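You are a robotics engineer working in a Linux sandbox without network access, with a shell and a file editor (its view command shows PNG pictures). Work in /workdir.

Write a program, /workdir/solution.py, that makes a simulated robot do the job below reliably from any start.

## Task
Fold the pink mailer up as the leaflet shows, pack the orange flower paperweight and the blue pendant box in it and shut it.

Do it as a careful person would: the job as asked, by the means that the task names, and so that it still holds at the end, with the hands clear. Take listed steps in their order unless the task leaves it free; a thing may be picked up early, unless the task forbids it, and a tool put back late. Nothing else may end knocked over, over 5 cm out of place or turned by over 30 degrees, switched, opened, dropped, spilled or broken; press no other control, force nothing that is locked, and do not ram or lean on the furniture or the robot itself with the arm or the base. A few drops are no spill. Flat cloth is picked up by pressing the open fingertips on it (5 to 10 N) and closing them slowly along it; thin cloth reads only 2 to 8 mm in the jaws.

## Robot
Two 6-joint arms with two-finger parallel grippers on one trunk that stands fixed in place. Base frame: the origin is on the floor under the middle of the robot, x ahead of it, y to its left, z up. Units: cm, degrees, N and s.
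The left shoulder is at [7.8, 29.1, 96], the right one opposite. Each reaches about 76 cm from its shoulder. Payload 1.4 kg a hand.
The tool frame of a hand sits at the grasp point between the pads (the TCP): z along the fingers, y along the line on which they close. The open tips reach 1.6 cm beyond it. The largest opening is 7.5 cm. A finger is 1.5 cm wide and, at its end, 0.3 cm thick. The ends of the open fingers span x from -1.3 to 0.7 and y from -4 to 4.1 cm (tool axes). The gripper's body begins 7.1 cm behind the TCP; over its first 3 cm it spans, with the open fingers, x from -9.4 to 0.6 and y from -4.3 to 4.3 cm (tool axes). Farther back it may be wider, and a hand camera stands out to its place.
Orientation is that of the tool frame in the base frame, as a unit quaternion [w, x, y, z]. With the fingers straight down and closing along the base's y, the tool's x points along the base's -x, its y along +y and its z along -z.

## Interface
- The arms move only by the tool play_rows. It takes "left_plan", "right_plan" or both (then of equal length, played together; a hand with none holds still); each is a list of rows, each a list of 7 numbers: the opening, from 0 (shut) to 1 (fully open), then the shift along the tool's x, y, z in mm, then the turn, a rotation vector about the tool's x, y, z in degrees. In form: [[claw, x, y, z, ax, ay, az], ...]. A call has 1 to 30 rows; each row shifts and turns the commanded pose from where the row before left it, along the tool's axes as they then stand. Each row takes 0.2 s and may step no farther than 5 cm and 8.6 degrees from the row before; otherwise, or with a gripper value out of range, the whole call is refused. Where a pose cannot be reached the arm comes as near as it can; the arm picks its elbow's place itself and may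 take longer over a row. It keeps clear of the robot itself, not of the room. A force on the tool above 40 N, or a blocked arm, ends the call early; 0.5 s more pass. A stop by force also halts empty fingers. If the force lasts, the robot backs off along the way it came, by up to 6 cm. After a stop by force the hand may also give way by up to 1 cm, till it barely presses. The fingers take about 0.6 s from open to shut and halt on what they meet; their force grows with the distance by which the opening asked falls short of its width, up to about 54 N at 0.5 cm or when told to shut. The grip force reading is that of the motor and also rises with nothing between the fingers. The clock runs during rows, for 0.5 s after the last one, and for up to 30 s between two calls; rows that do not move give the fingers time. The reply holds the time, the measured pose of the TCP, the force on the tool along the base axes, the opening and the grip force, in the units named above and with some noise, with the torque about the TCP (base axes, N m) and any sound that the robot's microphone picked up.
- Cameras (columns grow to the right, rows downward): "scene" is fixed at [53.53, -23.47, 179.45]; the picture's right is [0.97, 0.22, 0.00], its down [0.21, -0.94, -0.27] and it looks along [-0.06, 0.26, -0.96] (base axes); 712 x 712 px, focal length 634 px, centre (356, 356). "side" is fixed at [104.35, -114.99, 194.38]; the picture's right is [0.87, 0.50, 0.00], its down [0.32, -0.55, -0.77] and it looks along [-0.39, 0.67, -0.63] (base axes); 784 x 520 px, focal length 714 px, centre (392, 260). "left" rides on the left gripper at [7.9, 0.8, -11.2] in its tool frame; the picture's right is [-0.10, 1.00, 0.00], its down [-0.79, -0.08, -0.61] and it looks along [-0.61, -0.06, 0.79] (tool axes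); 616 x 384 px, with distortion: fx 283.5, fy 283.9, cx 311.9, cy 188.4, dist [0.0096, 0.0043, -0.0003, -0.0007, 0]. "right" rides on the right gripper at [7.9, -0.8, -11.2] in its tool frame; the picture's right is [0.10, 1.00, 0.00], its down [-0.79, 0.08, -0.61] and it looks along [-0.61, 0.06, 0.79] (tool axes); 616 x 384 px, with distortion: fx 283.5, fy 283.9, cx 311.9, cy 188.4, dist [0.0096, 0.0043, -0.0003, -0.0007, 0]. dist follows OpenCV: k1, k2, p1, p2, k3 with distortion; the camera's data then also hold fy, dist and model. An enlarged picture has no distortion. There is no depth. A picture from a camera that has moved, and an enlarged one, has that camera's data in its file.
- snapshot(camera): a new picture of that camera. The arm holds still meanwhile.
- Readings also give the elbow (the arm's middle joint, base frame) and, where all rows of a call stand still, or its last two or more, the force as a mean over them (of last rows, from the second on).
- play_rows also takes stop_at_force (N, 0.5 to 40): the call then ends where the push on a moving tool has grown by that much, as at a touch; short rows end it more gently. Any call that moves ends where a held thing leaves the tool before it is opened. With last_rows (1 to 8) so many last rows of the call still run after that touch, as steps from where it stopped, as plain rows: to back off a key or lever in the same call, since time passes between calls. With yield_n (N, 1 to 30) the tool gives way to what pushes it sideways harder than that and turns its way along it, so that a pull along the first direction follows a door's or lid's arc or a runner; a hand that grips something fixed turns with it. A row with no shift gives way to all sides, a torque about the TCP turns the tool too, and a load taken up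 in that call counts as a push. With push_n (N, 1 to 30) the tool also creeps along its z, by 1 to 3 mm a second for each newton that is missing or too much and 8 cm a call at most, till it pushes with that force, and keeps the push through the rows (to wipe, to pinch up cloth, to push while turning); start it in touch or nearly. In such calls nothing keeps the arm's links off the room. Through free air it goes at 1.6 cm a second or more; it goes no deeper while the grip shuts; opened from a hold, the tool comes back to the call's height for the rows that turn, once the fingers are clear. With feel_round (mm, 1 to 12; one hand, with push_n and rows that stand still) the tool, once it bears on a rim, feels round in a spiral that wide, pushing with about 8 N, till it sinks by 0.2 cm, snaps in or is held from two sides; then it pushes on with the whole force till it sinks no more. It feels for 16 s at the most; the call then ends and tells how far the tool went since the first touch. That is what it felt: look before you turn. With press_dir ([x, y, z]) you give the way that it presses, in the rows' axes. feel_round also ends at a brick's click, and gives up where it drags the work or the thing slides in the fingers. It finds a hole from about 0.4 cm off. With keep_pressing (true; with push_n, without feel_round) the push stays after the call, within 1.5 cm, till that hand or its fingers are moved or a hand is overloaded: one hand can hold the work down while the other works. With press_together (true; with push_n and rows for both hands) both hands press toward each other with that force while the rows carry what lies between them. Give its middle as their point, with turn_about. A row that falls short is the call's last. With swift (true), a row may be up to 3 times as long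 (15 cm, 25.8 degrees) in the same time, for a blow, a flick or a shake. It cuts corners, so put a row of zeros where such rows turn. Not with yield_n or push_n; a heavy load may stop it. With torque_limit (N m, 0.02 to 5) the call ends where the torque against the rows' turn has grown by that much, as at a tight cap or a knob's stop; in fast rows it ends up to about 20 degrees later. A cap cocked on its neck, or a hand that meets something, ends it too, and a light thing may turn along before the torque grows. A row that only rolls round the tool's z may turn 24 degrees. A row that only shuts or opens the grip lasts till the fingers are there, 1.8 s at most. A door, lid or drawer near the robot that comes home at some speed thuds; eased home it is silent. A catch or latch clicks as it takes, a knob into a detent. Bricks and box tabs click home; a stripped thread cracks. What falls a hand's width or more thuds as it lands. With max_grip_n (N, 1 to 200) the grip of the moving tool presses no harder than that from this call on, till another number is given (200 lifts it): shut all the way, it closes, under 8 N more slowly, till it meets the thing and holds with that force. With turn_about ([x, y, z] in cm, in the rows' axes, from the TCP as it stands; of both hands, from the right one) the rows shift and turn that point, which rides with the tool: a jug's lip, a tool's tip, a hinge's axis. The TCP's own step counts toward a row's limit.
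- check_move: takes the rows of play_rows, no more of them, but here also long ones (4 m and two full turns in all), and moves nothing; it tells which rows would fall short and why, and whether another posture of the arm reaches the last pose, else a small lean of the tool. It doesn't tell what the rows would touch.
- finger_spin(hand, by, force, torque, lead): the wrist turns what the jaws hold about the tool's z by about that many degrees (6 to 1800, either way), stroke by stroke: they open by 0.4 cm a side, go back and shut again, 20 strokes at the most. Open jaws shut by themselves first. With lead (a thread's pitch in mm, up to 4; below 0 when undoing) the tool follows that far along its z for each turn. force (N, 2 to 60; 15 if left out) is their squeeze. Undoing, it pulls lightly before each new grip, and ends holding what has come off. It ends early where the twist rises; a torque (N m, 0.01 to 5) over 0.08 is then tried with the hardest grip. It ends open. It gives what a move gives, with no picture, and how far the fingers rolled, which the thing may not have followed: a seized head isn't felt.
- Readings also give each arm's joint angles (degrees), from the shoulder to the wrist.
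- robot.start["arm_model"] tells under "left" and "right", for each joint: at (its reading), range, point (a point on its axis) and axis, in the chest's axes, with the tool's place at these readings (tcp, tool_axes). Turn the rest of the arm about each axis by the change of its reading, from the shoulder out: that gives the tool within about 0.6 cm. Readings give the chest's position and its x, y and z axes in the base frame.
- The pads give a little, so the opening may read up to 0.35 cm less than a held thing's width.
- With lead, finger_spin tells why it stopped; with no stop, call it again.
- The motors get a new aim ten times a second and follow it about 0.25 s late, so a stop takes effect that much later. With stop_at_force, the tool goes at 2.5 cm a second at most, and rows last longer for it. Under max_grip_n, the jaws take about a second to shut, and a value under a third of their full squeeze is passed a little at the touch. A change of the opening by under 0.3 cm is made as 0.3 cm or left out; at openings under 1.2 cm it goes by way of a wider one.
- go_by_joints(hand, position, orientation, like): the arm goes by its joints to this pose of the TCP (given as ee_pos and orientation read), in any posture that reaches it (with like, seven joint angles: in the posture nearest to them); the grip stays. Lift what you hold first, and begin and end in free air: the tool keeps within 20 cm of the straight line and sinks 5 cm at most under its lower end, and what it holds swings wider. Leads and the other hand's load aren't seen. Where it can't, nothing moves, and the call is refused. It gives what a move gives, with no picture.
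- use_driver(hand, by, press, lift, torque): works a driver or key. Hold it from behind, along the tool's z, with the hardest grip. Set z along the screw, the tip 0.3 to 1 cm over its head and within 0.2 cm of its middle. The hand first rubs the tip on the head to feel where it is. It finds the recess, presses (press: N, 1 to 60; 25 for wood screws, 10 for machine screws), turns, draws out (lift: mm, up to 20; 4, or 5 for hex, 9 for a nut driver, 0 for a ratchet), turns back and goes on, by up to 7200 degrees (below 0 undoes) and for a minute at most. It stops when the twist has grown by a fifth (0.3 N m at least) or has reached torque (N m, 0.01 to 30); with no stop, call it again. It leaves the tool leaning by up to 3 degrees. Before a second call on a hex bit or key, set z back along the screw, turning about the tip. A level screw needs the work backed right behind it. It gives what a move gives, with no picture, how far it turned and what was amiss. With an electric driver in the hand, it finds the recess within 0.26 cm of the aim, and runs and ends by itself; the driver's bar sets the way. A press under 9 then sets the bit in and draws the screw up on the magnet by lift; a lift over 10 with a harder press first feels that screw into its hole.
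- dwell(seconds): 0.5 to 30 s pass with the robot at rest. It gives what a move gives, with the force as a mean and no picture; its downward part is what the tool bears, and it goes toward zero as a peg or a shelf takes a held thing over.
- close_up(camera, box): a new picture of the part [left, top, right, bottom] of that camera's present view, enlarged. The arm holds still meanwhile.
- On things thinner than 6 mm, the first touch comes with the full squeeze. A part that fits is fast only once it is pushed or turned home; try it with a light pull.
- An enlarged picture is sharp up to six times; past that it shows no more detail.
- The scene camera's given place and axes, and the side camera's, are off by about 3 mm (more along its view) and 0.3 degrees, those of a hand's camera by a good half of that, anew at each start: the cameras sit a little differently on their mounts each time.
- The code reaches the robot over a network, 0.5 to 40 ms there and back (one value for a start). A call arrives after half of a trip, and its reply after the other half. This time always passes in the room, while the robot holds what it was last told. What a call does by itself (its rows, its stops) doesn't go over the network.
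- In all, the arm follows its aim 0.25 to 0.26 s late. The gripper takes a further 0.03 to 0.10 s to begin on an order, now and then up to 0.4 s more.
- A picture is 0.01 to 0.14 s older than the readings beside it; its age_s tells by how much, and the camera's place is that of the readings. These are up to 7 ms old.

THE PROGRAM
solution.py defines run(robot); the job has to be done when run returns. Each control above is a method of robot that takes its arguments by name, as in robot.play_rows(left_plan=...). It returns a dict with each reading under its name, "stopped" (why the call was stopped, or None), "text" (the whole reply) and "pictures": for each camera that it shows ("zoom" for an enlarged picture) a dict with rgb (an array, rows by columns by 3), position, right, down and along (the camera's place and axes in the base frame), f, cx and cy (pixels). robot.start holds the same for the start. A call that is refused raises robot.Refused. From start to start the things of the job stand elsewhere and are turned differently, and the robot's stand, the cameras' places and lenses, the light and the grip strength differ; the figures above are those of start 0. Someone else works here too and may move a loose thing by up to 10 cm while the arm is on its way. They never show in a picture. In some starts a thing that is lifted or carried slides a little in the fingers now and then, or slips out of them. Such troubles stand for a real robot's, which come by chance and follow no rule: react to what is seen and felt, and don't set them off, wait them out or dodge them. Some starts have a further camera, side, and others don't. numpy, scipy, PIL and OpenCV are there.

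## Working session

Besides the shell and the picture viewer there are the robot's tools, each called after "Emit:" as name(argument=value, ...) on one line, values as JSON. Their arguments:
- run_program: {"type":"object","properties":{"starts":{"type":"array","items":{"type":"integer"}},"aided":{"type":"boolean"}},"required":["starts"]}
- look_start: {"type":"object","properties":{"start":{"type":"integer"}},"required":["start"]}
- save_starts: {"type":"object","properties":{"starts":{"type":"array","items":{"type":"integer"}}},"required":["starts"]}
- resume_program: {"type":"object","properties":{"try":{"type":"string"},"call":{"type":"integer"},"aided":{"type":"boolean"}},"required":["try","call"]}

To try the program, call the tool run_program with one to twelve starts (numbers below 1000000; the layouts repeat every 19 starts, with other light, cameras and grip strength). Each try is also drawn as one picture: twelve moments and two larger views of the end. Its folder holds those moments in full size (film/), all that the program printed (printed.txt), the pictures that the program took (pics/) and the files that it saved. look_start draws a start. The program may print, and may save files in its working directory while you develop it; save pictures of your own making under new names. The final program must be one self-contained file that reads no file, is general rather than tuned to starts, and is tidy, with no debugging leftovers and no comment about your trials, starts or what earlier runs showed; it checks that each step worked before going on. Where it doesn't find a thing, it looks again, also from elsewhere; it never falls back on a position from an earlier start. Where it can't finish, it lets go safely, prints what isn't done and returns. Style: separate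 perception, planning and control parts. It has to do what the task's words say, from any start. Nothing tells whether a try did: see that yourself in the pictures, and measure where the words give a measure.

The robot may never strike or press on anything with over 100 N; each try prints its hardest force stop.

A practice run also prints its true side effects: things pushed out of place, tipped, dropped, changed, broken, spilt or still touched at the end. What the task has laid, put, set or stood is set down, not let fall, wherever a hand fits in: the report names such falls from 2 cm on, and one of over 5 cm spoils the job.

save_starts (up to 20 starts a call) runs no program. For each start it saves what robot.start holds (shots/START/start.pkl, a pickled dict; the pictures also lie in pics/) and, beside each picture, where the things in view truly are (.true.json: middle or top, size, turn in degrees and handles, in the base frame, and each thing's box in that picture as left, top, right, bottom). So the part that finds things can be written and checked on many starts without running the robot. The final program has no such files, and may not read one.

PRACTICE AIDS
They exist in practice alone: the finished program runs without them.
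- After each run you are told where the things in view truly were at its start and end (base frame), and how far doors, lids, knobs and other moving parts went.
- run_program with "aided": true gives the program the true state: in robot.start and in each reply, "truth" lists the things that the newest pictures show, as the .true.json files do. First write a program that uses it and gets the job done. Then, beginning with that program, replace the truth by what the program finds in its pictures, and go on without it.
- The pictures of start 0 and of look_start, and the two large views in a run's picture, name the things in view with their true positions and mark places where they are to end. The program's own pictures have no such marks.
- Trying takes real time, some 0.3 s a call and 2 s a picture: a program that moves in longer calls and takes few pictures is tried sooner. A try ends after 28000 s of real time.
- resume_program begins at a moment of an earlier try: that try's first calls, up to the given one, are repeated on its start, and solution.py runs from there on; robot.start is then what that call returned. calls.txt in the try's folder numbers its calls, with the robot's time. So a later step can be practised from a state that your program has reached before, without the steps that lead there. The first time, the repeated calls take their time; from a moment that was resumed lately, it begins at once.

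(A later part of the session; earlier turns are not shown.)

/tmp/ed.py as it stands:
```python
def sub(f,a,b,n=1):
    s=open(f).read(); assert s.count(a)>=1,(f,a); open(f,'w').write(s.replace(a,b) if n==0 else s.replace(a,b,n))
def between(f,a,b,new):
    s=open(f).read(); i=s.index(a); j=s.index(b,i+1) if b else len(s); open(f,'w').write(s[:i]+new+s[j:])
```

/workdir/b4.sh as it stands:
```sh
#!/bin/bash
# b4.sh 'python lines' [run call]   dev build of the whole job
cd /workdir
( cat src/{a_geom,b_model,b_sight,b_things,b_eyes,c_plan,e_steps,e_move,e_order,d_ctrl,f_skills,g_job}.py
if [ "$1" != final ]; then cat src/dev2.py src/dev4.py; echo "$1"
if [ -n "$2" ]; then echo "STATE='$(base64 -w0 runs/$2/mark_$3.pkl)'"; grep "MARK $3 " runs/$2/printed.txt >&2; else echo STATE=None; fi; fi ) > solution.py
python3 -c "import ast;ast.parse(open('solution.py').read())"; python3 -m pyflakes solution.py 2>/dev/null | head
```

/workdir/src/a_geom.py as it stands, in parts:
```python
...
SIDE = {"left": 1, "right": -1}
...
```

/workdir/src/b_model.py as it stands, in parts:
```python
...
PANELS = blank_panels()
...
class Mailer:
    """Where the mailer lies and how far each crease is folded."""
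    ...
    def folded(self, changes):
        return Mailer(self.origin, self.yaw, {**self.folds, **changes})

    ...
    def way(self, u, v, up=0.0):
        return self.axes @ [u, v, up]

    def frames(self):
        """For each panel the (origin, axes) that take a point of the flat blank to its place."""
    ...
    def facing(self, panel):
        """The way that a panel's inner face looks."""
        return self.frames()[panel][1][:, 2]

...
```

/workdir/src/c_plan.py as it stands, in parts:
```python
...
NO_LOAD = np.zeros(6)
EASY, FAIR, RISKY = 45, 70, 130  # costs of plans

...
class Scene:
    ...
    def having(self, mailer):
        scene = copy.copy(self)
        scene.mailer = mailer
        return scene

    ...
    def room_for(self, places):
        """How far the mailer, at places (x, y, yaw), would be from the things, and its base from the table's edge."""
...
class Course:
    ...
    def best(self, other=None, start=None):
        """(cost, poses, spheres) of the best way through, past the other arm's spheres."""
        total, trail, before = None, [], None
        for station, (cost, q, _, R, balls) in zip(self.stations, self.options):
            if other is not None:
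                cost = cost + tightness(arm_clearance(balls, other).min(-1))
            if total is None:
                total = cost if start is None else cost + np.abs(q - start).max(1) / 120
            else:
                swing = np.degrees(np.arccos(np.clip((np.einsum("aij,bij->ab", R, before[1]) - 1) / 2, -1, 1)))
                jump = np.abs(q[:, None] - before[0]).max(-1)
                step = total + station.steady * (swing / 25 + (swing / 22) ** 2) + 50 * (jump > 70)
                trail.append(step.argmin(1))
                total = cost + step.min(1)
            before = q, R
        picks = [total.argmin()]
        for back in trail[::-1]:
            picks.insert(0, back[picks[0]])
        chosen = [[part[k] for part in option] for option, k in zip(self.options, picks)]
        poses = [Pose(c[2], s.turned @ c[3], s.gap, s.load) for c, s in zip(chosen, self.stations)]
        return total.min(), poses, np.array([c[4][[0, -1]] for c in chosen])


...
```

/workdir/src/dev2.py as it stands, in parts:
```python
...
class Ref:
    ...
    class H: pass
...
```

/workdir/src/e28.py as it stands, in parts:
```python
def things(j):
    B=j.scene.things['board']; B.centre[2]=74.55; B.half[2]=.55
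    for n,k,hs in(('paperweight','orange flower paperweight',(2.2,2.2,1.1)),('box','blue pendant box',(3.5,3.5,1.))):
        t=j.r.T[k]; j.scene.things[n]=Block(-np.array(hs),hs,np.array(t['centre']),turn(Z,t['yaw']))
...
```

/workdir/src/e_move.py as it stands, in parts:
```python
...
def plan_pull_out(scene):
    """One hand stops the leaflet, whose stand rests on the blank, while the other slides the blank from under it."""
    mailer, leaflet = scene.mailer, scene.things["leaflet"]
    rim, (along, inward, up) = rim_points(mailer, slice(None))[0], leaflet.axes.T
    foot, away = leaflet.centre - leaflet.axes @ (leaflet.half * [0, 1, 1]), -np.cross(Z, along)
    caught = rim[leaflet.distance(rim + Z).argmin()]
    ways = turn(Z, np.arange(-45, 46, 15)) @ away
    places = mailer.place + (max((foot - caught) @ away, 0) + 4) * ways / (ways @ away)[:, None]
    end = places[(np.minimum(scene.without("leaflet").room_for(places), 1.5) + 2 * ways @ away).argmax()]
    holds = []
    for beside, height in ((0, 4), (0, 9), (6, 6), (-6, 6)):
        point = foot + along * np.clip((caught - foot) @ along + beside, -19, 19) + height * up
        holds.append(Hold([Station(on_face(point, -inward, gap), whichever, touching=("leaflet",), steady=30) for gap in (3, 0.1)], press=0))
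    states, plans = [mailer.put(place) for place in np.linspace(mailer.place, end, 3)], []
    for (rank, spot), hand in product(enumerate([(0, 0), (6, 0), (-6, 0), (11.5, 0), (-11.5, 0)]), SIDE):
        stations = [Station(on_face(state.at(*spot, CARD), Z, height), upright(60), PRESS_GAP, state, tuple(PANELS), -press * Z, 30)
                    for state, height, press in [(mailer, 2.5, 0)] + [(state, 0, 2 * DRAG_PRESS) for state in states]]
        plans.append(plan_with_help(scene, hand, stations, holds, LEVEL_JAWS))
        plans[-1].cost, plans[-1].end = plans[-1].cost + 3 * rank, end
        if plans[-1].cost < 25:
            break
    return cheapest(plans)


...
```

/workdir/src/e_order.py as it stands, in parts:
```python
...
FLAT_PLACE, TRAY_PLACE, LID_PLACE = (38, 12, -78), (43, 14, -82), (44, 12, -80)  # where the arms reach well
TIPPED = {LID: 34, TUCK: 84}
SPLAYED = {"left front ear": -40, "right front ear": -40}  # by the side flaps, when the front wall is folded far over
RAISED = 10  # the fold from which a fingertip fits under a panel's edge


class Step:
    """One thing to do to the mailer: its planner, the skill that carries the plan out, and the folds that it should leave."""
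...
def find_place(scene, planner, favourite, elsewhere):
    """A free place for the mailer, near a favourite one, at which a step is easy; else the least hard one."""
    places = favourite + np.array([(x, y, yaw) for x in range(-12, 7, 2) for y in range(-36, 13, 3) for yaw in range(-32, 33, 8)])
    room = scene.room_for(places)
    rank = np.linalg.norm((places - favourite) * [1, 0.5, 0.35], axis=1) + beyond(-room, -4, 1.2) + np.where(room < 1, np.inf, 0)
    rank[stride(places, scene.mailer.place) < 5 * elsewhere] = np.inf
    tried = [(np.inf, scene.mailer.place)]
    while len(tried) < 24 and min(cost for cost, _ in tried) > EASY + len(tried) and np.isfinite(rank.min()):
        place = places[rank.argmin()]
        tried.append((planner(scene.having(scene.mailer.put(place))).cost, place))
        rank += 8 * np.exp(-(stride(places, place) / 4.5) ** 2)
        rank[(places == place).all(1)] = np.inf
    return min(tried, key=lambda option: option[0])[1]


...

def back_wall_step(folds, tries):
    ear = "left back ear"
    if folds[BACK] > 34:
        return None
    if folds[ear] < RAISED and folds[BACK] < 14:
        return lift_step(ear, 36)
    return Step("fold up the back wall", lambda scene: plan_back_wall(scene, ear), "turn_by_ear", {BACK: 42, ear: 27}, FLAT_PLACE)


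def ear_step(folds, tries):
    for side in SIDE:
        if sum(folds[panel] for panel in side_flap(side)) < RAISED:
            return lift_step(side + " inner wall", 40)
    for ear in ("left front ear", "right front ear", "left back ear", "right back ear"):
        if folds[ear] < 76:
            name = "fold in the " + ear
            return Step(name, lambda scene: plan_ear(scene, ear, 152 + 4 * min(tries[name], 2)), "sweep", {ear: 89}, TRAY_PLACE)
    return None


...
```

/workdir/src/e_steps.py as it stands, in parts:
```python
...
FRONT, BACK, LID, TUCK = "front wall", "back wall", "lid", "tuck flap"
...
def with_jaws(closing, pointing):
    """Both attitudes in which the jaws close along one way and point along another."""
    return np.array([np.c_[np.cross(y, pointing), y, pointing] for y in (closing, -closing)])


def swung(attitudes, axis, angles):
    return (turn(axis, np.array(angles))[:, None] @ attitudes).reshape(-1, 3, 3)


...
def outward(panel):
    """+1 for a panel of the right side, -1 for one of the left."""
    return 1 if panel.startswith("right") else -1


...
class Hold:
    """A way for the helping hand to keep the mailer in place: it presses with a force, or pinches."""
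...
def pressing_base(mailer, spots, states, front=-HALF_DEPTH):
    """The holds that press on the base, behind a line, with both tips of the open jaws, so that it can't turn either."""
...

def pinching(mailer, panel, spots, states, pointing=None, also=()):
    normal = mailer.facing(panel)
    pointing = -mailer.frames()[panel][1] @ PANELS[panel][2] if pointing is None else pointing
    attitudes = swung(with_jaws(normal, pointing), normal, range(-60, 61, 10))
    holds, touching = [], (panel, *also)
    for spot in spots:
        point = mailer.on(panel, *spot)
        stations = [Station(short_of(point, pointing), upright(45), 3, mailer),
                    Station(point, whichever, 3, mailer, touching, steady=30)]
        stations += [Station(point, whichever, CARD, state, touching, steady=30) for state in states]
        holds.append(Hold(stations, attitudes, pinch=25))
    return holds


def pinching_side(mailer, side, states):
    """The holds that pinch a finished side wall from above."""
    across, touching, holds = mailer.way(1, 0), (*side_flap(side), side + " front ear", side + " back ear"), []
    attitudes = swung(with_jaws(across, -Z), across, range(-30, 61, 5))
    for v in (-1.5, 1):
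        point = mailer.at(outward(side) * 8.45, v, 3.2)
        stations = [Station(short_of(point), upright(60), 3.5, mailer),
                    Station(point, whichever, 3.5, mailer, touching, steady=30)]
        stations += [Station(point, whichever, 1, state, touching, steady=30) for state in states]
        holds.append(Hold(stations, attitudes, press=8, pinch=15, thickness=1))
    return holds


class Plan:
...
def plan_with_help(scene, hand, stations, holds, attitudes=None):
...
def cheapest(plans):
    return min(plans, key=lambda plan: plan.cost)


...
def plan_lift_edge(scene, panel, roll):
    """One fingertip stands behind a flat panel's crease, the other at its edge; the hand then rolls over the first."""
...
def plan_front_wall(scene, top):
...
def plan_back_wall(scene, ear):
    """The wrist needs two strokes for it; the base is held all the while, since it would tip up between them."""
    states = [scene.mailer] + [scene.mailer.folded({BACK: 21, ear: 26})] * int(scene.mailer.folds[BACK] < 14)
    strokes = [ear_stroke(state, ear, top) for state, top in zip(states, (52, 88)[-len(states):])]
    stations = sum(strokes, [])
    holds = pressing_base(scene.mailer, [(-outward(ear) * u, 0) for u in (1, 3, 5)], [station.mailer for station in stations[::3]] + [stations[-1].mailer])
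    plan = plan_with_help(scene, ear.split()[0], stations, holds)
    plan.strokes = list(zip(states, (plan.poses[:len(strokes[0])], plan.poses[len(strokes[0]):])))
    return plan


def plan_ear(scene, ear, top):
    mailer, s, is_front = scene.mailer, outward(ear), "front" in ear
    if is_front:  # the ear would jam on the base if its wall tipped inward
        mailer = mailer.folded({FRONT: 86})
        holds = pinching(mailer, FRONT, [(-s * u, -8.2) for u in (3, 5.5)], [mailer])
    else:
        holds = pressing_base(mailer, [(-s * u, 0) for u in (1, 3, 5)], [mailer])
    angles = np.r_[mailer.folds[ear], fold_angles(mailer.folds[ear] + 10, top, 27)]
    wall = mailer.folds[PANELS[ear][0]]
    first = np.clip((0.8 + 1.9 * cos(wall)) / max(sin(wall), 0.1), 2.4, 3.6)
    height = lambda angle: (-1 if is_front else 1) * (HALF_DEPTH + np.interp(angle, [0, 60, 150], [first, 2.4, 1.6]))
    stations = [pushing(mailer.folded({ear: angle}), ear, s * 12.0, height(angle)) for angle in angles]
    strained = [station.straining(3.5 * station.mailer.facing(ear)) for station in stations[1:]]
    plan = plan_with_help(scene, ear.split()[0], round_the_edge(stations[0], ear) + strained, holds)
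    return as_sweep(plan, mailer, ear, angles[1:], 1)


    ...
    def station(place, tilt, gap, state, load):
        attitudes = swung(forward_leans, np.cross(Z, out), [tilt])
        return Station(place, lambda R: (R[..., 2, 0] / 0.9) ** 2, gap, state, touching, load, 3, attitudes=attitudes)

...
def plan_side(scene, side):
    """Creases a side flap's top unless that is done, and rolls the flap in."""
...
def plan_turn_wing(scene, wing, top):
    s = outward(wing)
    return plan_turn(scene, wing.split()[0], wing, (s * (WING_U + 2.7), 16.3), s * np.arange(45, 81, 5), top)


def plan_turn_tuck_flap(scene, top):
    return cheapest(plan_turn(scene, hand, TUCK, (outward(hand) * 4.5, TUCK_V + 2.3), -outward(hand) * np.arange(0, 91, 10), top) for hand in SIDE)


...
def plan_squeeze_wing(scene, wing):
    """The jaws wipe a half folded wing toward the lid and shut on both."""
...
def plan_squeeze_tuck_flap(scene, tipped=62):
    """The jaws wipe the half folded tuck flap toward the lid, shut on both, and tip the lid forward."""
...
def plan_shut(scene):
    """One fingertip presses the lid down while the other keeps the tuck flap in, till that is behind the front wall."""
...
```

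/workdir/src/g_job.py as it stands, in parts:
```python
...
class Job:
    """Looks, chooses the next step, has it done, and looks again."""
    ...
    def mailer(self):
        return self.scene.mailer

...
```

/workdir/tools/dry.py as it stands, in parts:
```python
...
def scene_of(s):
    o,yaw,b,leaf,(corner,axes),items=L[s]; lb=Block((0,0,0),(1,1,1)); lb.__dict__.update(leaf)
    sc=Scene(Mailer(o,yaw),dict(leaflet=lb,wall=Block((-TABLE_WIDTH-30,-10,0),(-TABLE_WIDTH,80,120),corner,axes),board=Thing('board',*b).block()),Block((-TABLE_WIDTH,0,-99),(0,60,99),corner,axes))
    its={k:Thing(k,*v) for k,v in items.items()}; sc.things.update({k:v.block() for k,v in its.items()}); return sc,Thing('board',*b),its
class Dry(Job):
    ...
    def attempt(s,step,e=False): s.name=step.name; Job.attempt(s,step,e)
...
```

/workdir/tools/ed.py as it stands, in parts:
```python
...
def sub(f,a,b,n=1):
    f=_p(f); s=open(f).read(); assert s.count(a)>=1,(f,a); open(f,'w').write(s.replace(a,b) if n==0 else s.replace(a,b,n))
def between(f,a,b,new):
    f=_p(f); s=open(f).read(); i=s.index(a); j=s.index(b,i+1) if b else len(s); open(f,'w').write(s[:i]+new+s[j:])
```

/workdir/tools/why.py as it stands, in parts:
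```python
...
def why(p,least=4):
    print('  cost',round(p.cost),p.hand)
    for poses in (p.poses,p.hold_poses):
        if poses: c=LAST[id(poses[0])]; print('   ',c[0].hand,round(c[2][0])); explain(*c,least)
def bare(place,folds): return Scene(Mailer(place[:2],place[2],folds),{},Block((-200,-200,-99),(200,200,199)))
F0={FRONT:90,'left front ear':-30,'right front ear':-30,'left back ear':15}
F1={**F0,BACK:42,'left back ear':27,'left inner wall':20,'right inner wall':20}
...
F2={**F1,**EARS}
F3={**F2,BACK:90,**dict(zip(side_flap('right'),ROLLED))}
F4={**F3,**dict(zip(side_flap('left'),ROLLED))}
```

```bash
cd /workdir && cat tools/why.py tools/dry.py py; sed -n 1,60p tools/log.py; ls pics | tail -20
```

```text
"""explains plan costs: from why import *"""
from dry import *
NAMES=['upper']*4+['fore']*7+['wrist']*4+['palm']*11+['stalk']*3+['cam']+['fing%d'%i for i in range(15)]*2
_best=Course.best; LAST={}
def best(self,other=None,start=None):
    r=_best(self,other,start); LAST[id(r[1][0])]=(self,other,r); return r
Course.best=best
_init=Course.__init__
def init(self,scene,*a,**k): _init(self,scene,*a,**k); self.scene=scene
Course.__init__=init
def explain(course,other,r,least=4):
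    sc,hand=course.scene,course.hand
    for k,(s,p,b) in enumerate(zip(course.stations,r[1],r[2])):
        q,spare=inverse(hand,p.tip,p.R); sent=sc.misreadings[hand].reading(p.tip,p.R); sent=sent+give(hand,sent,s.strain); near=np.minimum(.12*FROM_TIP,1)
        R={'reach/j%d'%(1+np.minimum(q-JOINT_RANGE[:,0],JOINT_RANGE[:,1]-q).argmin()):(spare-7)/5,'sentj%d'%(1+np.minimum(sent-JOINT_RANGE[:,0],JOINT_RANGE[:,1]-sent).argmin()):(to_limits(sent)-3)/2,'trunk':trunk_clearance(b[0]),'senttrunk':trunk_clearance(b[1])+.5}
        for n,blk in sc.things.items():
            g=blk.distance(b[0])-RADII-near; g=np.where(FROM_TIP<8,9,g) if n in s.touching else g; R[n+':'+NAMES[g.argmin()]]=g.min()
        for n,d in {'table':b[0][:,2]-TABLE,**(s.mailer or sc.mailer).distances(b[0])}.items():
            d=np.where(FROM_TIP<7,9,d) if n in s.touching else d; g=np.where(FROM_TIP<(2 if s.touching else 0),9,(d-RADII)/np.maximum(near,.3)-.6); R[n+':'+NAMES[g.argmin()]]=g.min()
        if other is not None: R['arms']=arm_clearance(b,other).min()
        like=float(s.liking(p.R[None])[0]); worst=sorted(R.items(),key=lambda x:x[1])[:2]
        if like+sum(tightness(v) for _,v in worst)>least: print(f'    {hand[0]}{k} like {like:.0f}',*[f'{n}={v:.1f}' for n,v in worst if v<1.5])
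def why(p,least=4):
    print('  cost',round(p.cost),p.hand)
    for poses in (p.poses,p.hold_poses):
        if poses: c=LAST[id(poses[0])]; print('   ',c[0].hand,round(c[2][0])); explain(*c,least)
def bare(place,folds): return Scene(Mailer(place[:2],place[2],folds),{},Block((-200,-200,-99),(200,200,199)))
F0={FRONT:90,'left front ear':-30,'right front ear':-30,'left back ear':15}
F1={**F0,BACK:42,'left back ear':27,'left inner wall':20,'right inner wall':20}
EARS={f'{s} {e} ear':90 for s in SIDE for e in('front','back')}
F2={**F1,**EARS}
F3={**F2,BACK:90,**dict(zip(side_flap('right'),ROLLED))}
F4={**F3,**dict(zip(side_flap('left'),ROLLED))}
"""planning-only run: dry.py layouts..."""
import os; os.environ['OMP_NUM_THREADS']=os.environ['OPENBLAS_NUM_THREADS']='1'
import sys; sys.path.insert(0,'/workdir/tools')
from lib import *
import io,contextlib,traceback
L=pickle.load(open('/workdir/pics/layouts.pkl','rb'))
src=open('/workdir/tools/off2.py').read(); exec(src[src.index('from scipy'):src.index('if __name__')])
def scene_of(s):
    o,yaw,b,leaf,(corner,axes),items=L[s]; lb=Block((0,0,0),(1,1,1)); lb.__dict__.update(leaf)
    sc=Scene(Mailer(o,yaw),dict(leaflet=lb,wall=Block((-TABLE_WIDTH-30,-10,0),(-TABLE_WIDTH,80,120),corner,axes),board=Thing('board',*b).block()),Block((-TABLE_WIDTH,0,-99),(0,60,99),corner,axes))
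    its={k:Thing(k,*v) for k,v in items.items()}; sc.things.update({k:v.block() for k,v in its.items()}); return sc,Thing('board',*b),its
class Dry(Job):
    def get_ready(s): s.scene,s.board,s.items=scene_of(s.n); s.eyes.in_place=lambda m:True; s.hands.rest(s.scene)
    def look(s,doubtful=()):
        s.hands.rest(s.scene)
        if not s.packed:
            for i in s.items.values(): s.note_item(i)
        if any(np.abs(a.aim_joints-REST).max()>1 for a in s.hands.arms.values()): print('   NOT AT REST')
    def locate(s,name,near): return s.items[name]
    def move_mailer(s,goal):
        a=s.mailer; Job.move_mailer(s,goal); print('   moved',a.place,'->',s.mailer.place,'goal',goal)
        for k,i in s.items.items():
            if np.linalg.norm(i.foot-a.origin)<6 and not s.packed: s.note_item(Thing(k,s.mailer.at(*((i.foot-a.origin)@a.axes)),i.yaw+s.mailer.yaw-a.yaw))
    def attempt(s,step,e=False): s.name=step.name; Job.attempt(s,step,e)
    def make_room(s,planner,fav,e=False):
        t=time.process_time()
        try: p=Job.make_room(s,planner,fav,e)
        except Stuck: pickle.dump((s.mailer.place,s.mailer.folds),open(f'/tmp/stuck_{s.n}.pkl','wb')); raise KeyError('cannot '+s.name)
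        pass; print(' ',getattr(getattr(p,'item',0),'name',s.name),p.hand,round(p.cost),'!!' if p.cost>FAIR else '','cpu %.0f'%(time.process_time()-t)); return p
def one(n):
    out=open(f'/tmp/dry_{n}.txt','w',buffering=1)
    with contextlib.redirect_stdout(out):
        t=time.process_time(); r=Fake(n); job=Dry(r); job.n=n; job.name=''; H=job.hands
        read=Arm.read
        def carry(scene,plan,level):
            above,take,over,put=plan.poses; hand=plan.hand; H.travel(scene,hand,above); H.arms[hand].gap=plan.width; H.travel(plan.others,hand,over.but(gap=0),plan.cargo); H.set_down(hand,put)
            T=put.R@take.R.T@plan.item.axes; job.note_item(Thing(plan.item.name,plan.foot,np.degrees(np.arctan2(T[1,0],T[0,0])))); print('   carried to',plan.foot,'lean',angle_between(-take.R[:,2],Z).round())
        H.carry=carry
        po=H.pull_out
        def pull_out(sc,p): po(sc,p); job.scene.mailer=job.mailer.put(p.end); print('   pulled to',p.end)
        H.pull_out=pull_out
        fs=H.fold_side
        def fold_side(sc,p): fs(sc,p); H.locked.add(p.hand)
        H.fold_side=fold_side; H.push_along=lambda hand,poses,*a:H.move(hand,poses); H.steer=lambda hand,poses,*a,**k:H.move(hand,poses)
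        for name,stage in job.stages():
            if 'pack' in name and os.environ.get('NOPACK'): job.packed=True; [job.scene.things.pop(k) for k in SEATS]; continue
            try: stage()
            except Stuck as e: print('STUCK',name,e); break
            except KeyError as e: print('CANNOT',name,e); continue
            except Exception: traceback.print_exc(file=out); break
        print('END',n,'cpu %.0f'%(time.process_time()-t))
if __name__=='__main__':
    import multiprocessing as mp
    with mp.Pool(2) as p: p.map(one,[int(a) for a in sys.argv[1:]] or range(19),1)
#!/bin/bash
# ./py [seconds] < script : runs with tools on the path
cat > /tmp/py_$$.py; cd /workdir; OMP_NUM_THREADS=1 OPENBLAS_NUM_THREADS=1 PYTHONPATH=$PYTHONPATH:/workdir/tools timeout ${1:-560} python3 /tmp/py_$$.py
"""log.py RUN a b [hand]: the calls a..b of a run"""
import sys,pickle,numpy as np
def records(run):
    out=[]
    with open(f'/workdir/runs/{run}/log.pkl','rb') as f:
        try:
            while True: out.append(pickle.load(f))
        except EOFError: return out
F=lambda v,d=1:','.join(f'{x:.{d}f}' for x in v)
def show(run,a,b,hands=None):
    S=lambda k:''.join(w[0].upper() for w in k.split())
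    for r in records(run):
        if not a<=r['n']<=b: continue
        p=r['place']; c,s=np.cos(np.radians(p[2])),np.sin(np.radians(p[2])); A=np.array([[c,-s,0],[s,c,0],[0,0,1]]); o=np.r_[p[:2],74]
        line=f"{r['n']} {'>'.join(r['chain'][-2:])}"
        if 'travel' not in r['chain']:
            for h,x in r['arms'].items():
                if (h+'_plan' in r['kw'] and not hands) or (hands and h[0] in hands):
                    line+=f" |{h[0].upper()} {F((x['tip']-o)@A)} lag {F((x['aim']-x['tip'])@A)} ld {F(x['load'][:3]@A,0)} f {F(-x['force']@A,0)} g {x['gap']:.2f}/{x['grip']:.0f}"
        if r['true']: line+=' || '+F(np.r_[(np.r_[r['true'][0][:2],74]-o)@A,0][:2])+f",{r['true'][0][2]-p[2]:.0f} t{r['true'][2] or 0:.0f} "+' '.join(f'{S(k)}={v:.0f}' for k,v in r['true'][1].items() if abs(v-last.get(k,0))>1.5 and not last.update({k:v}))
        print(line,*r['text'])
last={}
if __name__=='__main__': show(sys.argv[1],int(sys.argv[2]),int(sys.argv[3]),*sys.argv[4:])
cal.pkl
flat.png
layouts.pkl
leaf.png
m.png
map_K52.npy
map_K88.npy
map_LFE.npy
map_liftF.npy
map_liftLE.npy
map_liftLI.npy
mont0.png
mont12.png
mont18.png
mont6.png
o0.png
o1.png
o2.png
o3.png
top.png
```

```bash
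cd /workdir && ./b4.sh final && ./py <<'EOF'
from why import *
def show(n,p): print(n,p.hand,round(p.cost),len(p.poses),len(p.hold_poses or []))
P=FLAT_PLACE
show('liftF',plan_lift_edge(bare(P,{}),FRONT,42))
show('F',plan_front_wall(bare(P,{FRONT:16}),157))
show('liftE',plan_lift_edge(bare(P,F0),'left back ear',36))
show('K',plan_back_wall(bare(P,F0),'left back ear'))
for s in SIDE: show('liftI',plan_lift_edge(bare(P,F1),s+' inner wall',40))
P=TRAY_PLACE
f=dict(F1)
for e in ("left front ear", "right front ear", "left back ear", "right back ear"):
    show(e,plan_ear(bare(P,f),e,152)); f[e]=90
show('R',plan_side(bare(P,F2),'right')); show('L',plan_side(bare(P,F3),'left'))
P=LID_PLACE; f=dict(F4)
for w in ("left lid wing", "right lid wing"):
    show(w,plan_turn_wing(bare(P,f),w,108)); f[w]=62; show(w,plan_squeeze_wing(bare(P,f),w)); f[w]=90
show('tuck',plan_turn_tuck_flap(bare(P,f),90)); f[TUCK]=49; show('sq',plan_squeeze_tuck_flap(bare(P,f))); f.update(TIPPED); show('shut',plan_shut(bare(P,f)))
for s in (2,5,14,15,10,12,17):
    sc=scene_of(s)[0]; print(s,sc.mailer.place)
EOF
cat tools/lay.py | head -30
```

```text
liftF left 5 5 0
F right 64 12 3
liftE left 1 5 0
K left 62 15 7
liftI left 2 5 0
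liftI left 7 5 0
left front ear left 18 11 3
right front ear right 5 11 3
left back ear left 23 9 2
right back ear right 39 10 2
R right 54 21 8
L left 46 21 5
left lid wing left 10 8 3
left lid wing left 8 8 3
right lid wing right 30 8 3
right lid wing right 31 8 3
tuck right 25 7 3
sq left 5 14 0
shut left 1 10 0
2 [ 32.61  17.43 -14.29]
5 [  35.11   20.38 -127.38]
14 [ 22.63   9.07 -50.24]
15 [ 30.56  13.02 -17.87]
10 [ 26.7   -7.2  -59.36]
12 [ 32.42  11.41 -56.67]
17 [38.09  9.63 -7.01]
import sys; sys.path.insert(0,'/workdir/tools')
from lib import *
L=pickle.load(open('/workdir/pics/layouts.pkl','rb'))
K=3.0
def px(P): P=np.asarray(P,float); return np.int32(np.stack([(55-P[...,1])*K,(95-P[...,0])*K],-1))
def canvas(s):
    im=np.full((int(95*K),int(125*K),3),200,np.uint8); o,yaw,(bf,by),lf,(c,ax),items=L[s]
    cv2.fillPoly(im,[px([c,c-113*ax[:,0],c-113*ax[:,0]+70*ax[:,1],c+70*ax[:,1]])],(255,255,255))
    cv2.rectangle(im,tuple(px([16.4,43])),tuple(px([0,-43])),(90,90,90),1)
    cv2.fillPoly(im,[px(Thing('board',bf,by).corners()[::2])],(200,120,170))
    for n,(f,y) in items.items(): cv2.fillPoly(im,[px(Thing(n,f,y).corners()[::2])],(0,140,255) if n==WEIGHT else (255,80,0))
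    b=Block((0,0,0),(1,1,1)); b.__dict__.update(lf); foot=b.centre-b.axes@(b.half*[0,1,1]); top=foot+b.axes[:,2]*31
    cv2.polylines(im,[px([foot-21*b.axes[:,0],foot+21*b.axes[:,0],top+21*b.axes[:,0],top-21*b.axes[:,0]])],True,(0,120,0),2)
    for y in(30,-30): cv2.circle(im,tuple(px([6,y])),4,(0,0,0),-1)
    cv2.putText(im,str(s),(5,20),0,.7,(0,0,0),2); return im
def put(im,m,col=(180,150,255),fill=True):
    for n,(o,a) in m.frames().items():
        p=[px(o+PANELS[n][3]@a.T)]
        if fill: cv2.fillPoly(im,p,col)
        cv2.polylines(im,p,True,(120,60,160) if fill else col,1)
if __name__=='__main__':
    ims=[]
    for s in range(19):
        im=canvas(s); put(im,Mailer(L[s][0],L[s][1])); put(im,Mailer((41,10),-85),(0,0,255),False); ims.append(im)
    sheet(ims,5)
```

```bash
cd /workdir && ./py <<'EOF'
from why import *
P=FLAT_PLACE
why(plan_front_wall(bare(P,{FRONT:16}),157),2.5)
why(plan_back_wall(bare(P,F0),'left back ear'),2.5)
P=TRAY_PLACE
why(plan_side(bare(P,F2),'right'),2.5)
EOF
python3 tools/lay.py; ls -t pics | head -2
```

```text
  cost 64 right
    right 47
    r0 like 6 trunk=0.2 table:cam=0.3
    r1 like 6 table:cam=0.6 trunk=0.7
    r2 like 6 table:cam=0.6
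    left 15
    l0 like 4 arms=0.7
    l1 like 0 arms=0.8
    l2 like 0 arms=0.8
    l3 like 0 arms=0.8
  cost 62 left
    left 34
    l14 like 0 table:cam=0.5 left lid wing:palm=0.7
    right 26
    r1 like 0 right front ear:fing11=0.6 front wall:fing11=0.6
    r2 like 0 right front ear:fing11=0.6 front wall:fing11=0.6
    r3 like 0 right front ear:fing11=0.6 front wall:fing11=0.6
    r4 like 0 right front ear:fing11=0.6 front wall:fing11=0.6
    r5 like 0 right front ear:fing11=0.6 front wall:fing11=0.6
    r6 like 0 senttrunk=0.2 right front ear:fing11=0.6
    r7 like 0 senttrunk=0.2 right front ear:fing11=0.6
  cost 54 right
    right 25
    r20 like 0 arms=0.7 lid:fing14=1.0
    left 29
    l3 like 0 arms=0.4
    l4 like 0 arms=0.7 left front ear:fing11=1.4
    l5 like 0 arms=0.7 left front ear:fing11=1.4
    l6 like 0 arms=0.7 left front ear:fing11=1.4
    l7 like 0 arms=0.7 left front ear:fing11=1.4
    l8 like 0 arms=0.7 left front ear:fing11=1.4
m.png
layouts.pkl
```

View /workdir/pics/m.png

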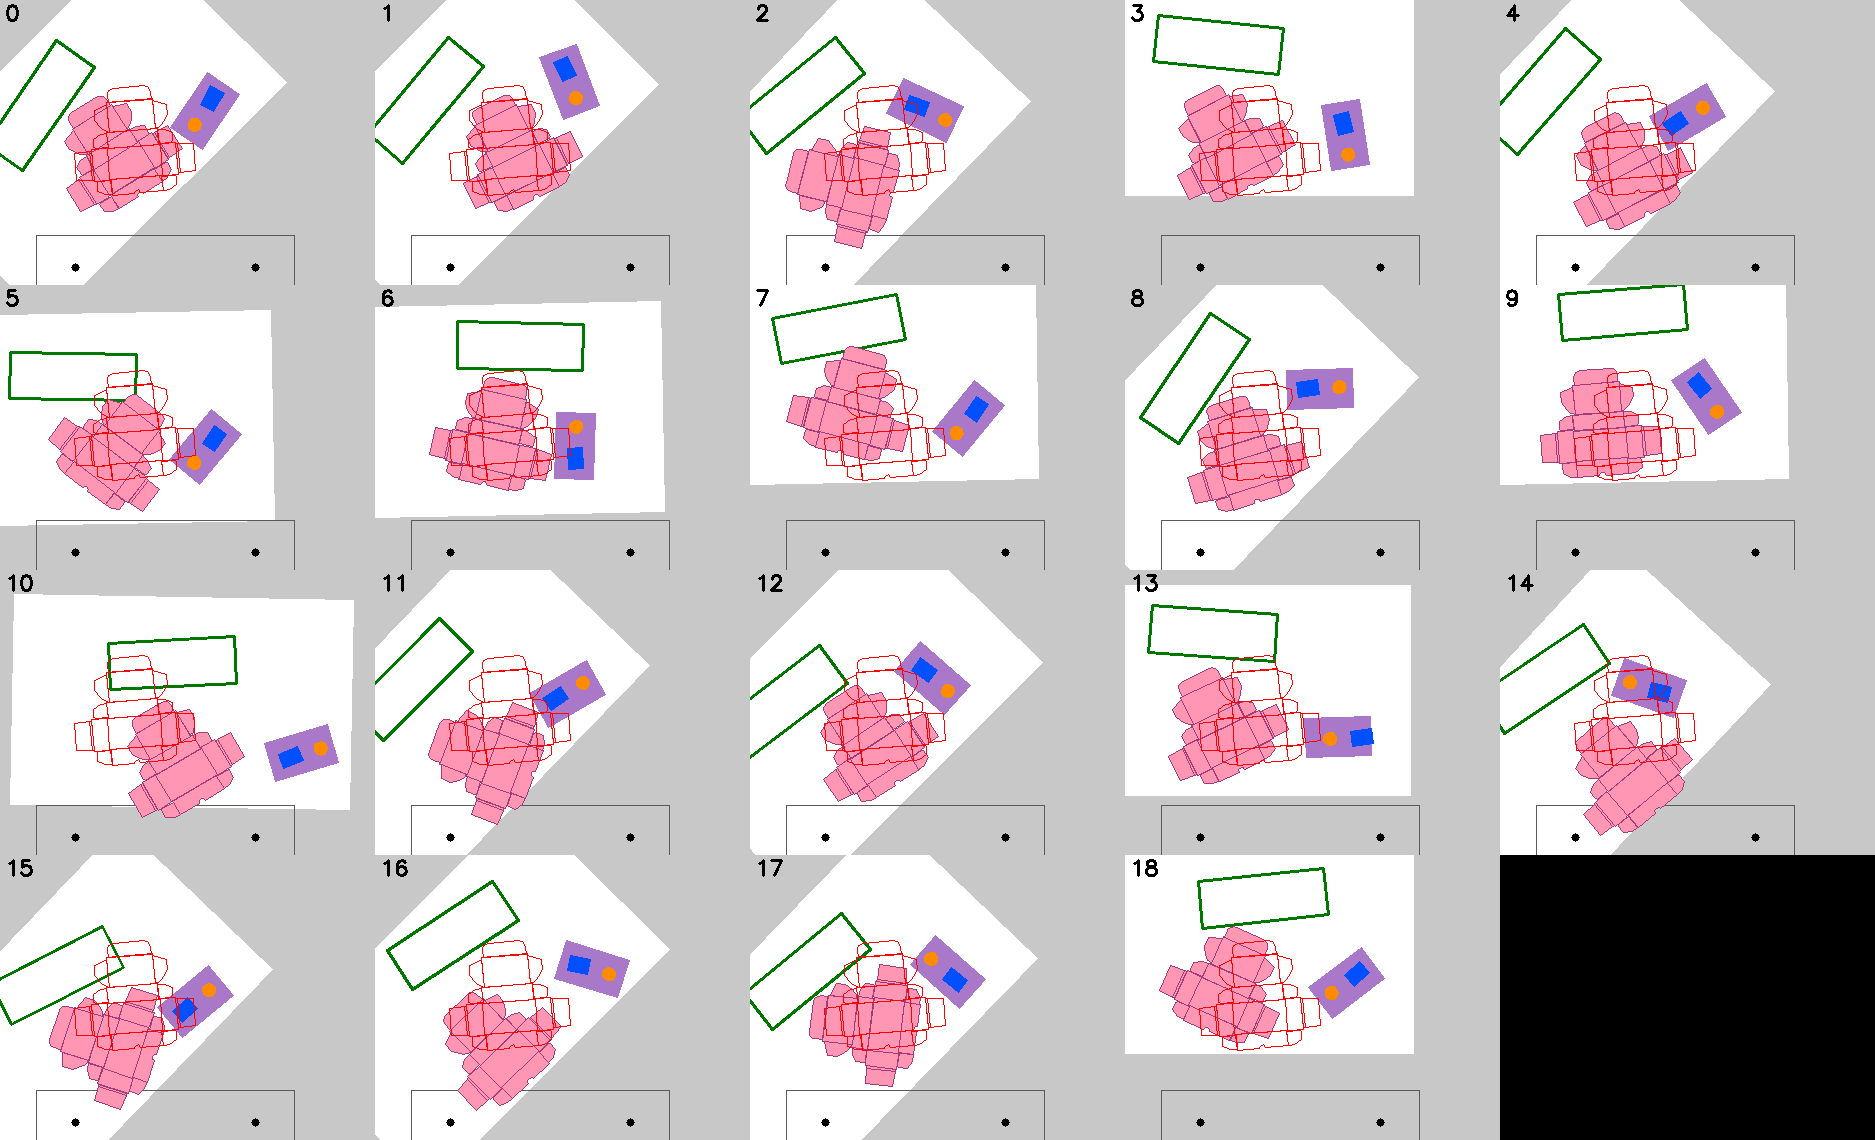

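```bash
cd /workdir && mkdir -p /tmp/scr && sed -i 's#/tmp/py_#/tmp/scr/py_#g' py && cat tools/ed.py && ./py <<'EOF'
from ed import *
sub('c_plan','EASY, FAIR, RISKY = 45, 70, 130  # costs of plans','EASY, FAIR, RISKY = 35, 60, 120  # costs of plans; from 46 on, some margin is used up')
sub('c_plan','''        """(cost, poses, spheres) of the best way through, past the other arm's spheres."""
        total, trail, before = None, [], None
''','''        """(cost, poses, spheres) of the best way through, past the other arm's spheres; its worst station counts most."""
        total, trail, before, costs = None, [], None, []
''')
sub('c_plan','''            if total is None:
                total = cost if''','''            costs.append(cost)
            if total is None:
                total = cost if''')
sub('c_plan','''        return total.min(), poses,''','''        return max(cost[k] for cost, k in zip(costs, picks)) + 0.2 * total.min(), poses,''')
sub('e_steps','''def pinching(mailer, panel, spots, states, pointing=None, also=()):
    normal = mailer.facing(panel)
    pointing = -mailer.frames()[panel][1] @ PANELS[panel][2] if pointing is None else pointing
    attitudes = swung(with_jaws(normal, pointing), normal, range(-60, 61, 10))
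    holds, touching = [], (panel, *also)
''','''def pinching(mailer, panel, spots, states, press=3.0):
    normal, pointing = mailer.facing(panel), -mailer.frames()[panel][1] @ PANELS[panel][2]
    attitudes = swung(with_jaws(normal, pointing), normal, range(-60, 61, 10))
    holds, touching = [], (panel,)
''')
sub('e_steps','holds.append(Hold(stations, attitudes, pinch=25))','holds.append(Hold(stations, attitudes, press, pinch=25))')
EOF
./b4.sh final; mv /tmp/kmap.py /tmp/scr/; timeout 570 python3 /tmp/scr/kmap.py
```

```text
def _p(f): return f if '/' in f or '.' in f else f'/workdir/src/{f}.py'
def sub(f,a,b,n=1):
    f=_p(f); s=open(f).read(); assert s.count(a)>=1,(f,a); open(f,'w').write(s.replace(a,b) if n==0 else s.replace(a,b,n))
def between(f,a,b,new):
    f=_p(f); s=open(f).read(); i=s.index(a); j=s.index(b,i+1) if b else len(s); open(f,'w').write(s[:i]+new+s[j:])
113.81058835983276
yaws (-130, -110, -90, -70, -50, -30)
26  -6   . 121   .   .   .   . |   .   .   .   .   .   . |   .   .   . 106   .   . |   .   .   .   .   .   .
26   3   . 106   .   .   .   . |   .   .   .   .   .   . |   .   .   . 103   .   . |   .   .   .   .   .   .
26  12   . 106   .   .   .   . |   .   .   .   .   .   . |   .   .   .   .   .   . |   .   .   .   .   .   .
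26  21   . 111   .   .   .   . |   .   .   .   .   .   . |   .   .   .   .   .   . |   .   .   .   .   .   .
30  -6 127 128  92   .   .   . |  56  88  12   .   .   . |   .   .  99  98   .   . |   .   .  22  90   .  76
30   3   .  98  96   .   .   . |   .  87  18   .   .   . |   .   .  93 115 125   . |   .   .  13  85 102  78
30  12   .  97  99   .   .   . |   .  35  25   .   .   . |   .   .  92   . 129   . |   .   .  10  90  57   .
30  21   . 103  94   .   .   . |   .   .  12   .   .   . |   .   .  92 109   .   . |   .   .  10  42  73   .
34  -6  65 107  94   .   .   . |  47  27  10 113   .   . |   .   .  95 103  51  92 |   .   .  10  20  41  99
34   3 122 108  94   .   .   . |  41  24  10 112   .   . |   .   .  94 107  67   . |   . 112  10  27  44   .
34  12  59 102  97   .   .   . |  49  21  13   .   .   . |   .   .  93 109 126   . |   . 109   9  28  53   .
34  21   . 111  99   .   .   . |   .  28  15   .   .   . |   .   .  94 117  96   . |   . 108  11  32  73   .
38  -6  67  44  96  19   .   . |  58  33  13  11   .   . |   .  18  97  45  61   . |   .  11  14  28  52   .
38   3  61  44  95  17   .   . |  52  27  13  11   .   . |   .  19  95  44  64   . |   .  12  13  33  57   .
38  12  66  38  30  19   .   . |  57  28  16  12   .   . |   .  19  97  52  73   . |   .   8  14  32  66   .
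38  21   .  59  34  23   .   . |  75  37  20  14   .   . |   .  19 100 124   .   . |   .   7  18  42   .   .
```

```bash
cd /workdir && ./py <<'EOF'
from ed import *
sub('e_steps','''    holds = pressing_base(scene.mailer, [(-outward(ear) * u, 0) for u in (1, 3, 5)], [station.mailer for station in stations[::3]] + [stations[-1].mailer])
    plan = plan_with_help(scene, ear.split()[0], stations, holds)
''','''    holds = holding_blank(scene.mailer, -outward(ear), [station.mailer for station in stations[::3] + stations[-1:]])
    plan = plan_with_help(scene, ear.split()[0], stations, holds)
''')
sub('e_steps','''def pinching_side(''','''def holding_blank(mailer, s, states):
    """The holds that keep the blank down from its right (+1) or left side, once the front wall stands."""
    return pressing_base(mailer, [(s * u, 0) for u in (1, 4)], states) + pinching(mailer, FRONT, [(s * u, -8.2) for u in (3, 5.5, -3)], states, 9)


def pinching_side(''')
sub('e_steps','''        holds = pressing_base(mailer, [(-s * u, 0) for u in (1, 3, 5)], [mailer])''','''        holds = holding_blank(mailer, -s, [mailer])''')
between('e_order','def back_wall_step','def ear_step','''def plan_back_ear_lift(scene):
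    """Raises the edge of that ear by which the back wall is easier to fold up."""
    plans = []
    for ear in BACK_EARS:
        plans.append(plan_lift_edge(scene, ear, 36))
        plans[-1].cost = max(plans[-1].cost, plan_back_wall(scene.having(scene.mailer.folded({ear: 16})), ear).cost)
    return cheapest(plans)


def back_wall_step(folds, tries):
    ear = max(BACK_EARS, key=folds.get)
    if folds[BACK] > 34:
        return None
    if folds[ear] < RAISED and folds[BACK] < 14:
        return Step("raise the edge of a back ear", plan_back_ear_lift, "lift_edge", dict.fromkeys(BACK_EARS, 8), FLAT_PLACE)
    return Step("fold up the back wall", lambda scene: plan_back_wall(scene, ear), "turn_by_ear", {BACK: 42, ear: 27}, FLAT_PLACE)


''')
sub('e_order','''RAISED = 10''','''FRONT_EARS, BACK_EARS = ("left front ear", "right front ear"), ("left back ear", "right back ear")
RAISED = 10''')
sub('e_order','''SPLAYED = {"left front ear": -40, "right front ear": -40}  # by the side flaps, when the front wall is folded far over
FRONT_EARS, BACK_EARS = ("left front ear", "right front ear"), ("left back ear", "right back ear")
''','''FRONT_EARS, BACK_EARS = ("left front ear", "right front ear"), ("left back ear", "right back ear")
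SPLAYED = dict.fromkeys(FRONT_EARS, -40)  # by the side flaps, when the front wall is folded far over
''')
sub('e_order','''("left front ear", "right front ear", "left back ear", "right back ear"):''','''FRONT_EARS + BACK_EARS:''')
sub('e_order','for x in range(-12, 7, 2) for y in range(-36, 13, 3) for yaw in range(-32, 33, 8)','for x in range(-14, 9, 2) for y in range(-36, 16, 3) for yaw in range(-48, 49, 8)')
sub('e_move','if plans[-1].cost < 25:','if plans[-1].cost < EASY:')
sub('tools/dry.py',"        H.pull_out=pull_out\n","""        H.pull_out=pull_out
""")
sub('tools/dry.py',"def attempt(s,step,e=False): s.name=step.name; Job.attempt(s,step,e)","""def attempt(s,step,e=False):
        s.name=step.name; Job.attempt(s,step,e)
        if 'a back ear' in step.name: s.scene.mailer=s.mailer.folded({k:16*(np.sign((s.last.foot-s.mailer.origin)@s.mailer.way(1,0))==outward(k)) for k in BACK_EARS})""")
sub('tools/dry.py',"        pass; print(","        s.last=p; print(")
EOF
./b4.sh final; (NOPACK=1 timeout 570 python3 tools/dry.py 2 14 15 5 10 12); for n in 2 14 15 5 10 12; do echo "== $n"; grep -E "moved|!!|STUCK|CANNOT|END|Trying|Error" /tmp/dry_$n.txt | cut -c1-150; done
```

```text
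== 2
   moved [ 32.61  17.43 -14.29] -> [ 34.  18. -78.] goal [ 34  18 -78]
   moved [ 34.  18. -78.] -> [ 41.  17. -82.] goal [ 41  17 -82]
   moved [ 41.  17. -82.] -> [ 44.  12. -80.] goal [ 44  12 -80]
END 2 cpu 29
== 14
   moved [ 22.63   9.07 -50.24] -> [ 30.  18. -54.] goal [ 30  18 -54]
   moved [ 30.  18. -54.] -> [ 28.   3. -38.] goal [ 28   3 -38]
   moved [ 28.   3. -38.] -> [ 30.  21. -70.] goal [ 30  21 -70]
   moved [ 30.  21. -70.] -> [ 30.  21. -70.] goal [ 30  21 -70]
   moved [ 30.  21. -70.] -> [ 39.  20. -90.] goal [ 39  20 -90]
   moved [ 39.  20. -90.] -> [ 39.  20. -90.] goal [ 39  20 -90]
   moved [ 39.  20. -90.] -> [ 41.  20. -82.] goal [ 41  20 -82]
   moved [ 41.  20. -82.] -> [  38.    3. -104.] goal [  38    3 -104]
   moved [  38.    3. -104.] -> [ 40.  18. -80.] goal [ 40  18 -80]
END 14 cpu 84
== 15
   moved [ 30.56  13.02 -17.87] -> [  26.   18. -102.] goal [  26   18 -102]
   moved [  26.   18. -102.] -> [  26.   18. -102.] goal [  26   18 -102]
  raise the edge of a back ear left 119 !! cpu 29
   moved [  26.   18. -102.] -> [  26.   18. -102.] goal [  26   18 -102]
   moved [  26.   18. -102.] -> [  26.   18. -102.] goal [  26   18 -102]
  fold up the back wall left 119 !! cpu 12
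   moved [  26.   18. -102.] -> [ 32.  21. -86.] goal [ 32  21 -86]
   moved [ 32.  21. -86.] -> [ 35.  20. -98.] goal [ 35  20 -98]
   moved [ 35.  20. -98.] -> [ 35.  23. -66.] goal [ 35  23 -66]
   moved [ 35.  23. -66.] -> [ 35.  20. -98.] goal [ 35  20 -98]
   moved [ 35.  20. -98.] -> [  37.   17. -106.] goal [  37   17 -106]
   moved [  37.   17. -106.] -> [  37.   17. -106.] goal [  37   17 -106]
CANNOT roll in the sides 'cannot roll in the right side'
   moved [  37.   17. -106.] -> [ 34.  18. -32.] goal [ 34  18 -32]
   moved [ 34.  18. -32.] -> [  32.    9. -128.] goal [  32    9 -128]
END 15 cpu 88
== 5
   moved [  29.16   20.48 -127.38] -> [ 32.  15. -46.] goal [ 32  15 -46]
   moved [ 32.  15. -46.] -> [ 30.  21. -62.] goal [ 30  21 -62]
   moved [ 30.  21. -62.] -> [ 30.  21. -62.] goal [ 30  21 -62]
   moved [ 30.  21. -62.] -> [ 38.  21. -70.] goal [ 38  21 -70]
   moved [ 38.  21. -70.] -> [ 41.  20. -82.] goal [ 41  20 -82]
   moved [ 41.  20. -82.] -> [ 44.  12. -80.] goal [ 44  12 -80]
END 5 cpu 82
== 10
   moved [ 26.7   -7.2  -59.36] -> [ 30.  21. -70.] goal [ 30  21 -70]
   moved [ 30.  21. -70.] -> [ 38.  27. -70.] goal [ 38  27 -70]
   moved [ 38.  27. -70.] -> [ 30.  24. -78.] goal [ 30  24 -78]
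   moved [ 30.  24. -78.] -> [ 30.  24. -78.] goal [ 30  24 -78]
   moved [ 30.  24. -78.] -> [ 38.  12. -78.] goal [ 38  12 -78]
   moved [ 38.  12. -78.] -> [ 39.   5. -82.] goal [ 39   5 -82]
   moved [ 39.   5. -82.] -> [ 44.  12. -80.] goal [ 44  12 -80]
END 10 cpu 81
== 12
   moved [ 32.42  11.41 -56.67] -> [ 30.   6. -38.] goal [ 30   6 -38]
   moved [ 30.   6. -38.] -> [ 32.   9. -78.] goal [ 32   9 -78]
   moved [ 32.   9. -78.] -> [ 41.  14. -82.] goal [ 41  14 -82]
   moved [ 41.  14. -82.] -> [ 39.   8. -90.] goal [ 39   8 -90]
   moved [ 39.   8. -90.] -> [ 41.  14. -82.] goal [ 41  14 -82]
   moved [ 41.  14. -82.] -> [ 44.  12. -80.] goal [ 44  12 -80]
END 12 cpu 77
```

```bash
cd /workdir && ./py <<'EOF'
from why import *
import lay
sc=scene_of(15)[0]
print({k:(v.centre.round(),v.half) for k,v in sc.things.items()})
for name,f in (('F',{FRONT:90,**SPLAYED}),('tray',F2)):
    s=sc.having(sc.mailer.folded(f)); print(name)
    for yaw in range(-150,-20,20):
        xs=np.arange(22,52,1.)
        print(yaw,' '.join('%4.0f'%max([0]+[x for x,r in zip(xs,s.room_for([(x,y,yaw) for x in xs])) if r>1]) for y in range(-12,40,4)))
print(list(range(-12,40,4)))
for P in ((35,20,-98),(37,17,-106)):
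    s=sc.having(Mailer(P[:2],P[2],F2)); why(plan_side(s,'right'),8)
EOF
```

```text
{'leaflet': (array([64., 41., 81.]), array([21. , 12.5, 15.5])), 'wall': (array([ -9.,  77., 134.]), array([15., 45., 60.])), 'board': (array([ 46., -10.,  75.]), array([11.  ,  6.5 ,  0.55])), 'orange flower paperweight': (array([ 50., -15.,  76.]), array([2.2, 2.2, 1.1])), 'blue pendant box': (array([43., -7., 76.]), array([2.5, 3.5, 1. ]))}
F
-150    0    0    0    0    0    0    0    0    0    0    0    0    0
-130    0    0    0    0    0    0    0    0    0    0    0    0    0
-110    0    0    0    0    0    0    0    0   29   27    0    0    0
-90    0    0    0    0    0    0    0   27   25    0    0    0    0
-70    0    0    0    0    0    0    0   26    0    0    0    0    0
-50    0    0    0    0    0    0    0    0    0    0    0    0    0
-30    0    0    0    0    0    0    0    0    0    0    0    0    0
tray
-150    0    0    0    0   32   38   35   33   31   29   27    0    0
-130    0    0    0    0   33   36   36   34   32   30   28    0    0
-110    0    0    0    0    0   32   35   37   35   33   31   29   27
-90    0    0    0    0    0   28   28   32   36   35   33   31   29
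-70    0    0    0    0    0    0    0   28   34   36   34   32   30
-50    0    0    0    0    0    0    0   28   38   36   34   32   30
-30    0    0    0    0    0    0   41   39   37   35   33   31   29
[-12, -8, -4, 0, 4, 8, 12, 16, 20, 24, 28, 32, 36]
  cost 294 right
    right 93
    r19 like 0 front wall:fing10=-0.2 arms=0.5
    r20 like 0 front wall:fing10=-0.2 arms=0.2
    left 201
    l4 like 0 senttrunk=-0.9 lid:fing14=-0.2
    l5 like 0 senttrunk=-0.9 lid:fing14=-0.7
    l6 like 0 senttrunk=-0.9 lid:fing14=-0.7
    l7 like 0 senttrunk=-0.9 lid:fing14=-0.7
    l8 like 0 lid:palm=-2.1 left lid wing:palm=-1.9
  cost 184 right
    right 99
    r7 like 0 right lid wing:fing13=-0.1 reach/j4=0.9
    r8 like 0 right lid wing:fing13=-0.4 reach/j4=0.5
    r9 like 0 right lid wing:fing10=0.2 reach/j4=0.3
    r10 like 0 right lid wing:palm=0.0 board:palm=0.4
    r15 like 0 right lid wing:palm=0.2 lid:fing14=0.4
    r16 like 0 trunk=0.0 lid:fing14=0.5
    r17 like 0 trunk=0.3 right lid wing:fing14=0.5
    left 85
    l3 like 0 arms=-0.0
    l8 like 0 senttrunk=-0.3 table:cam=0.5
```

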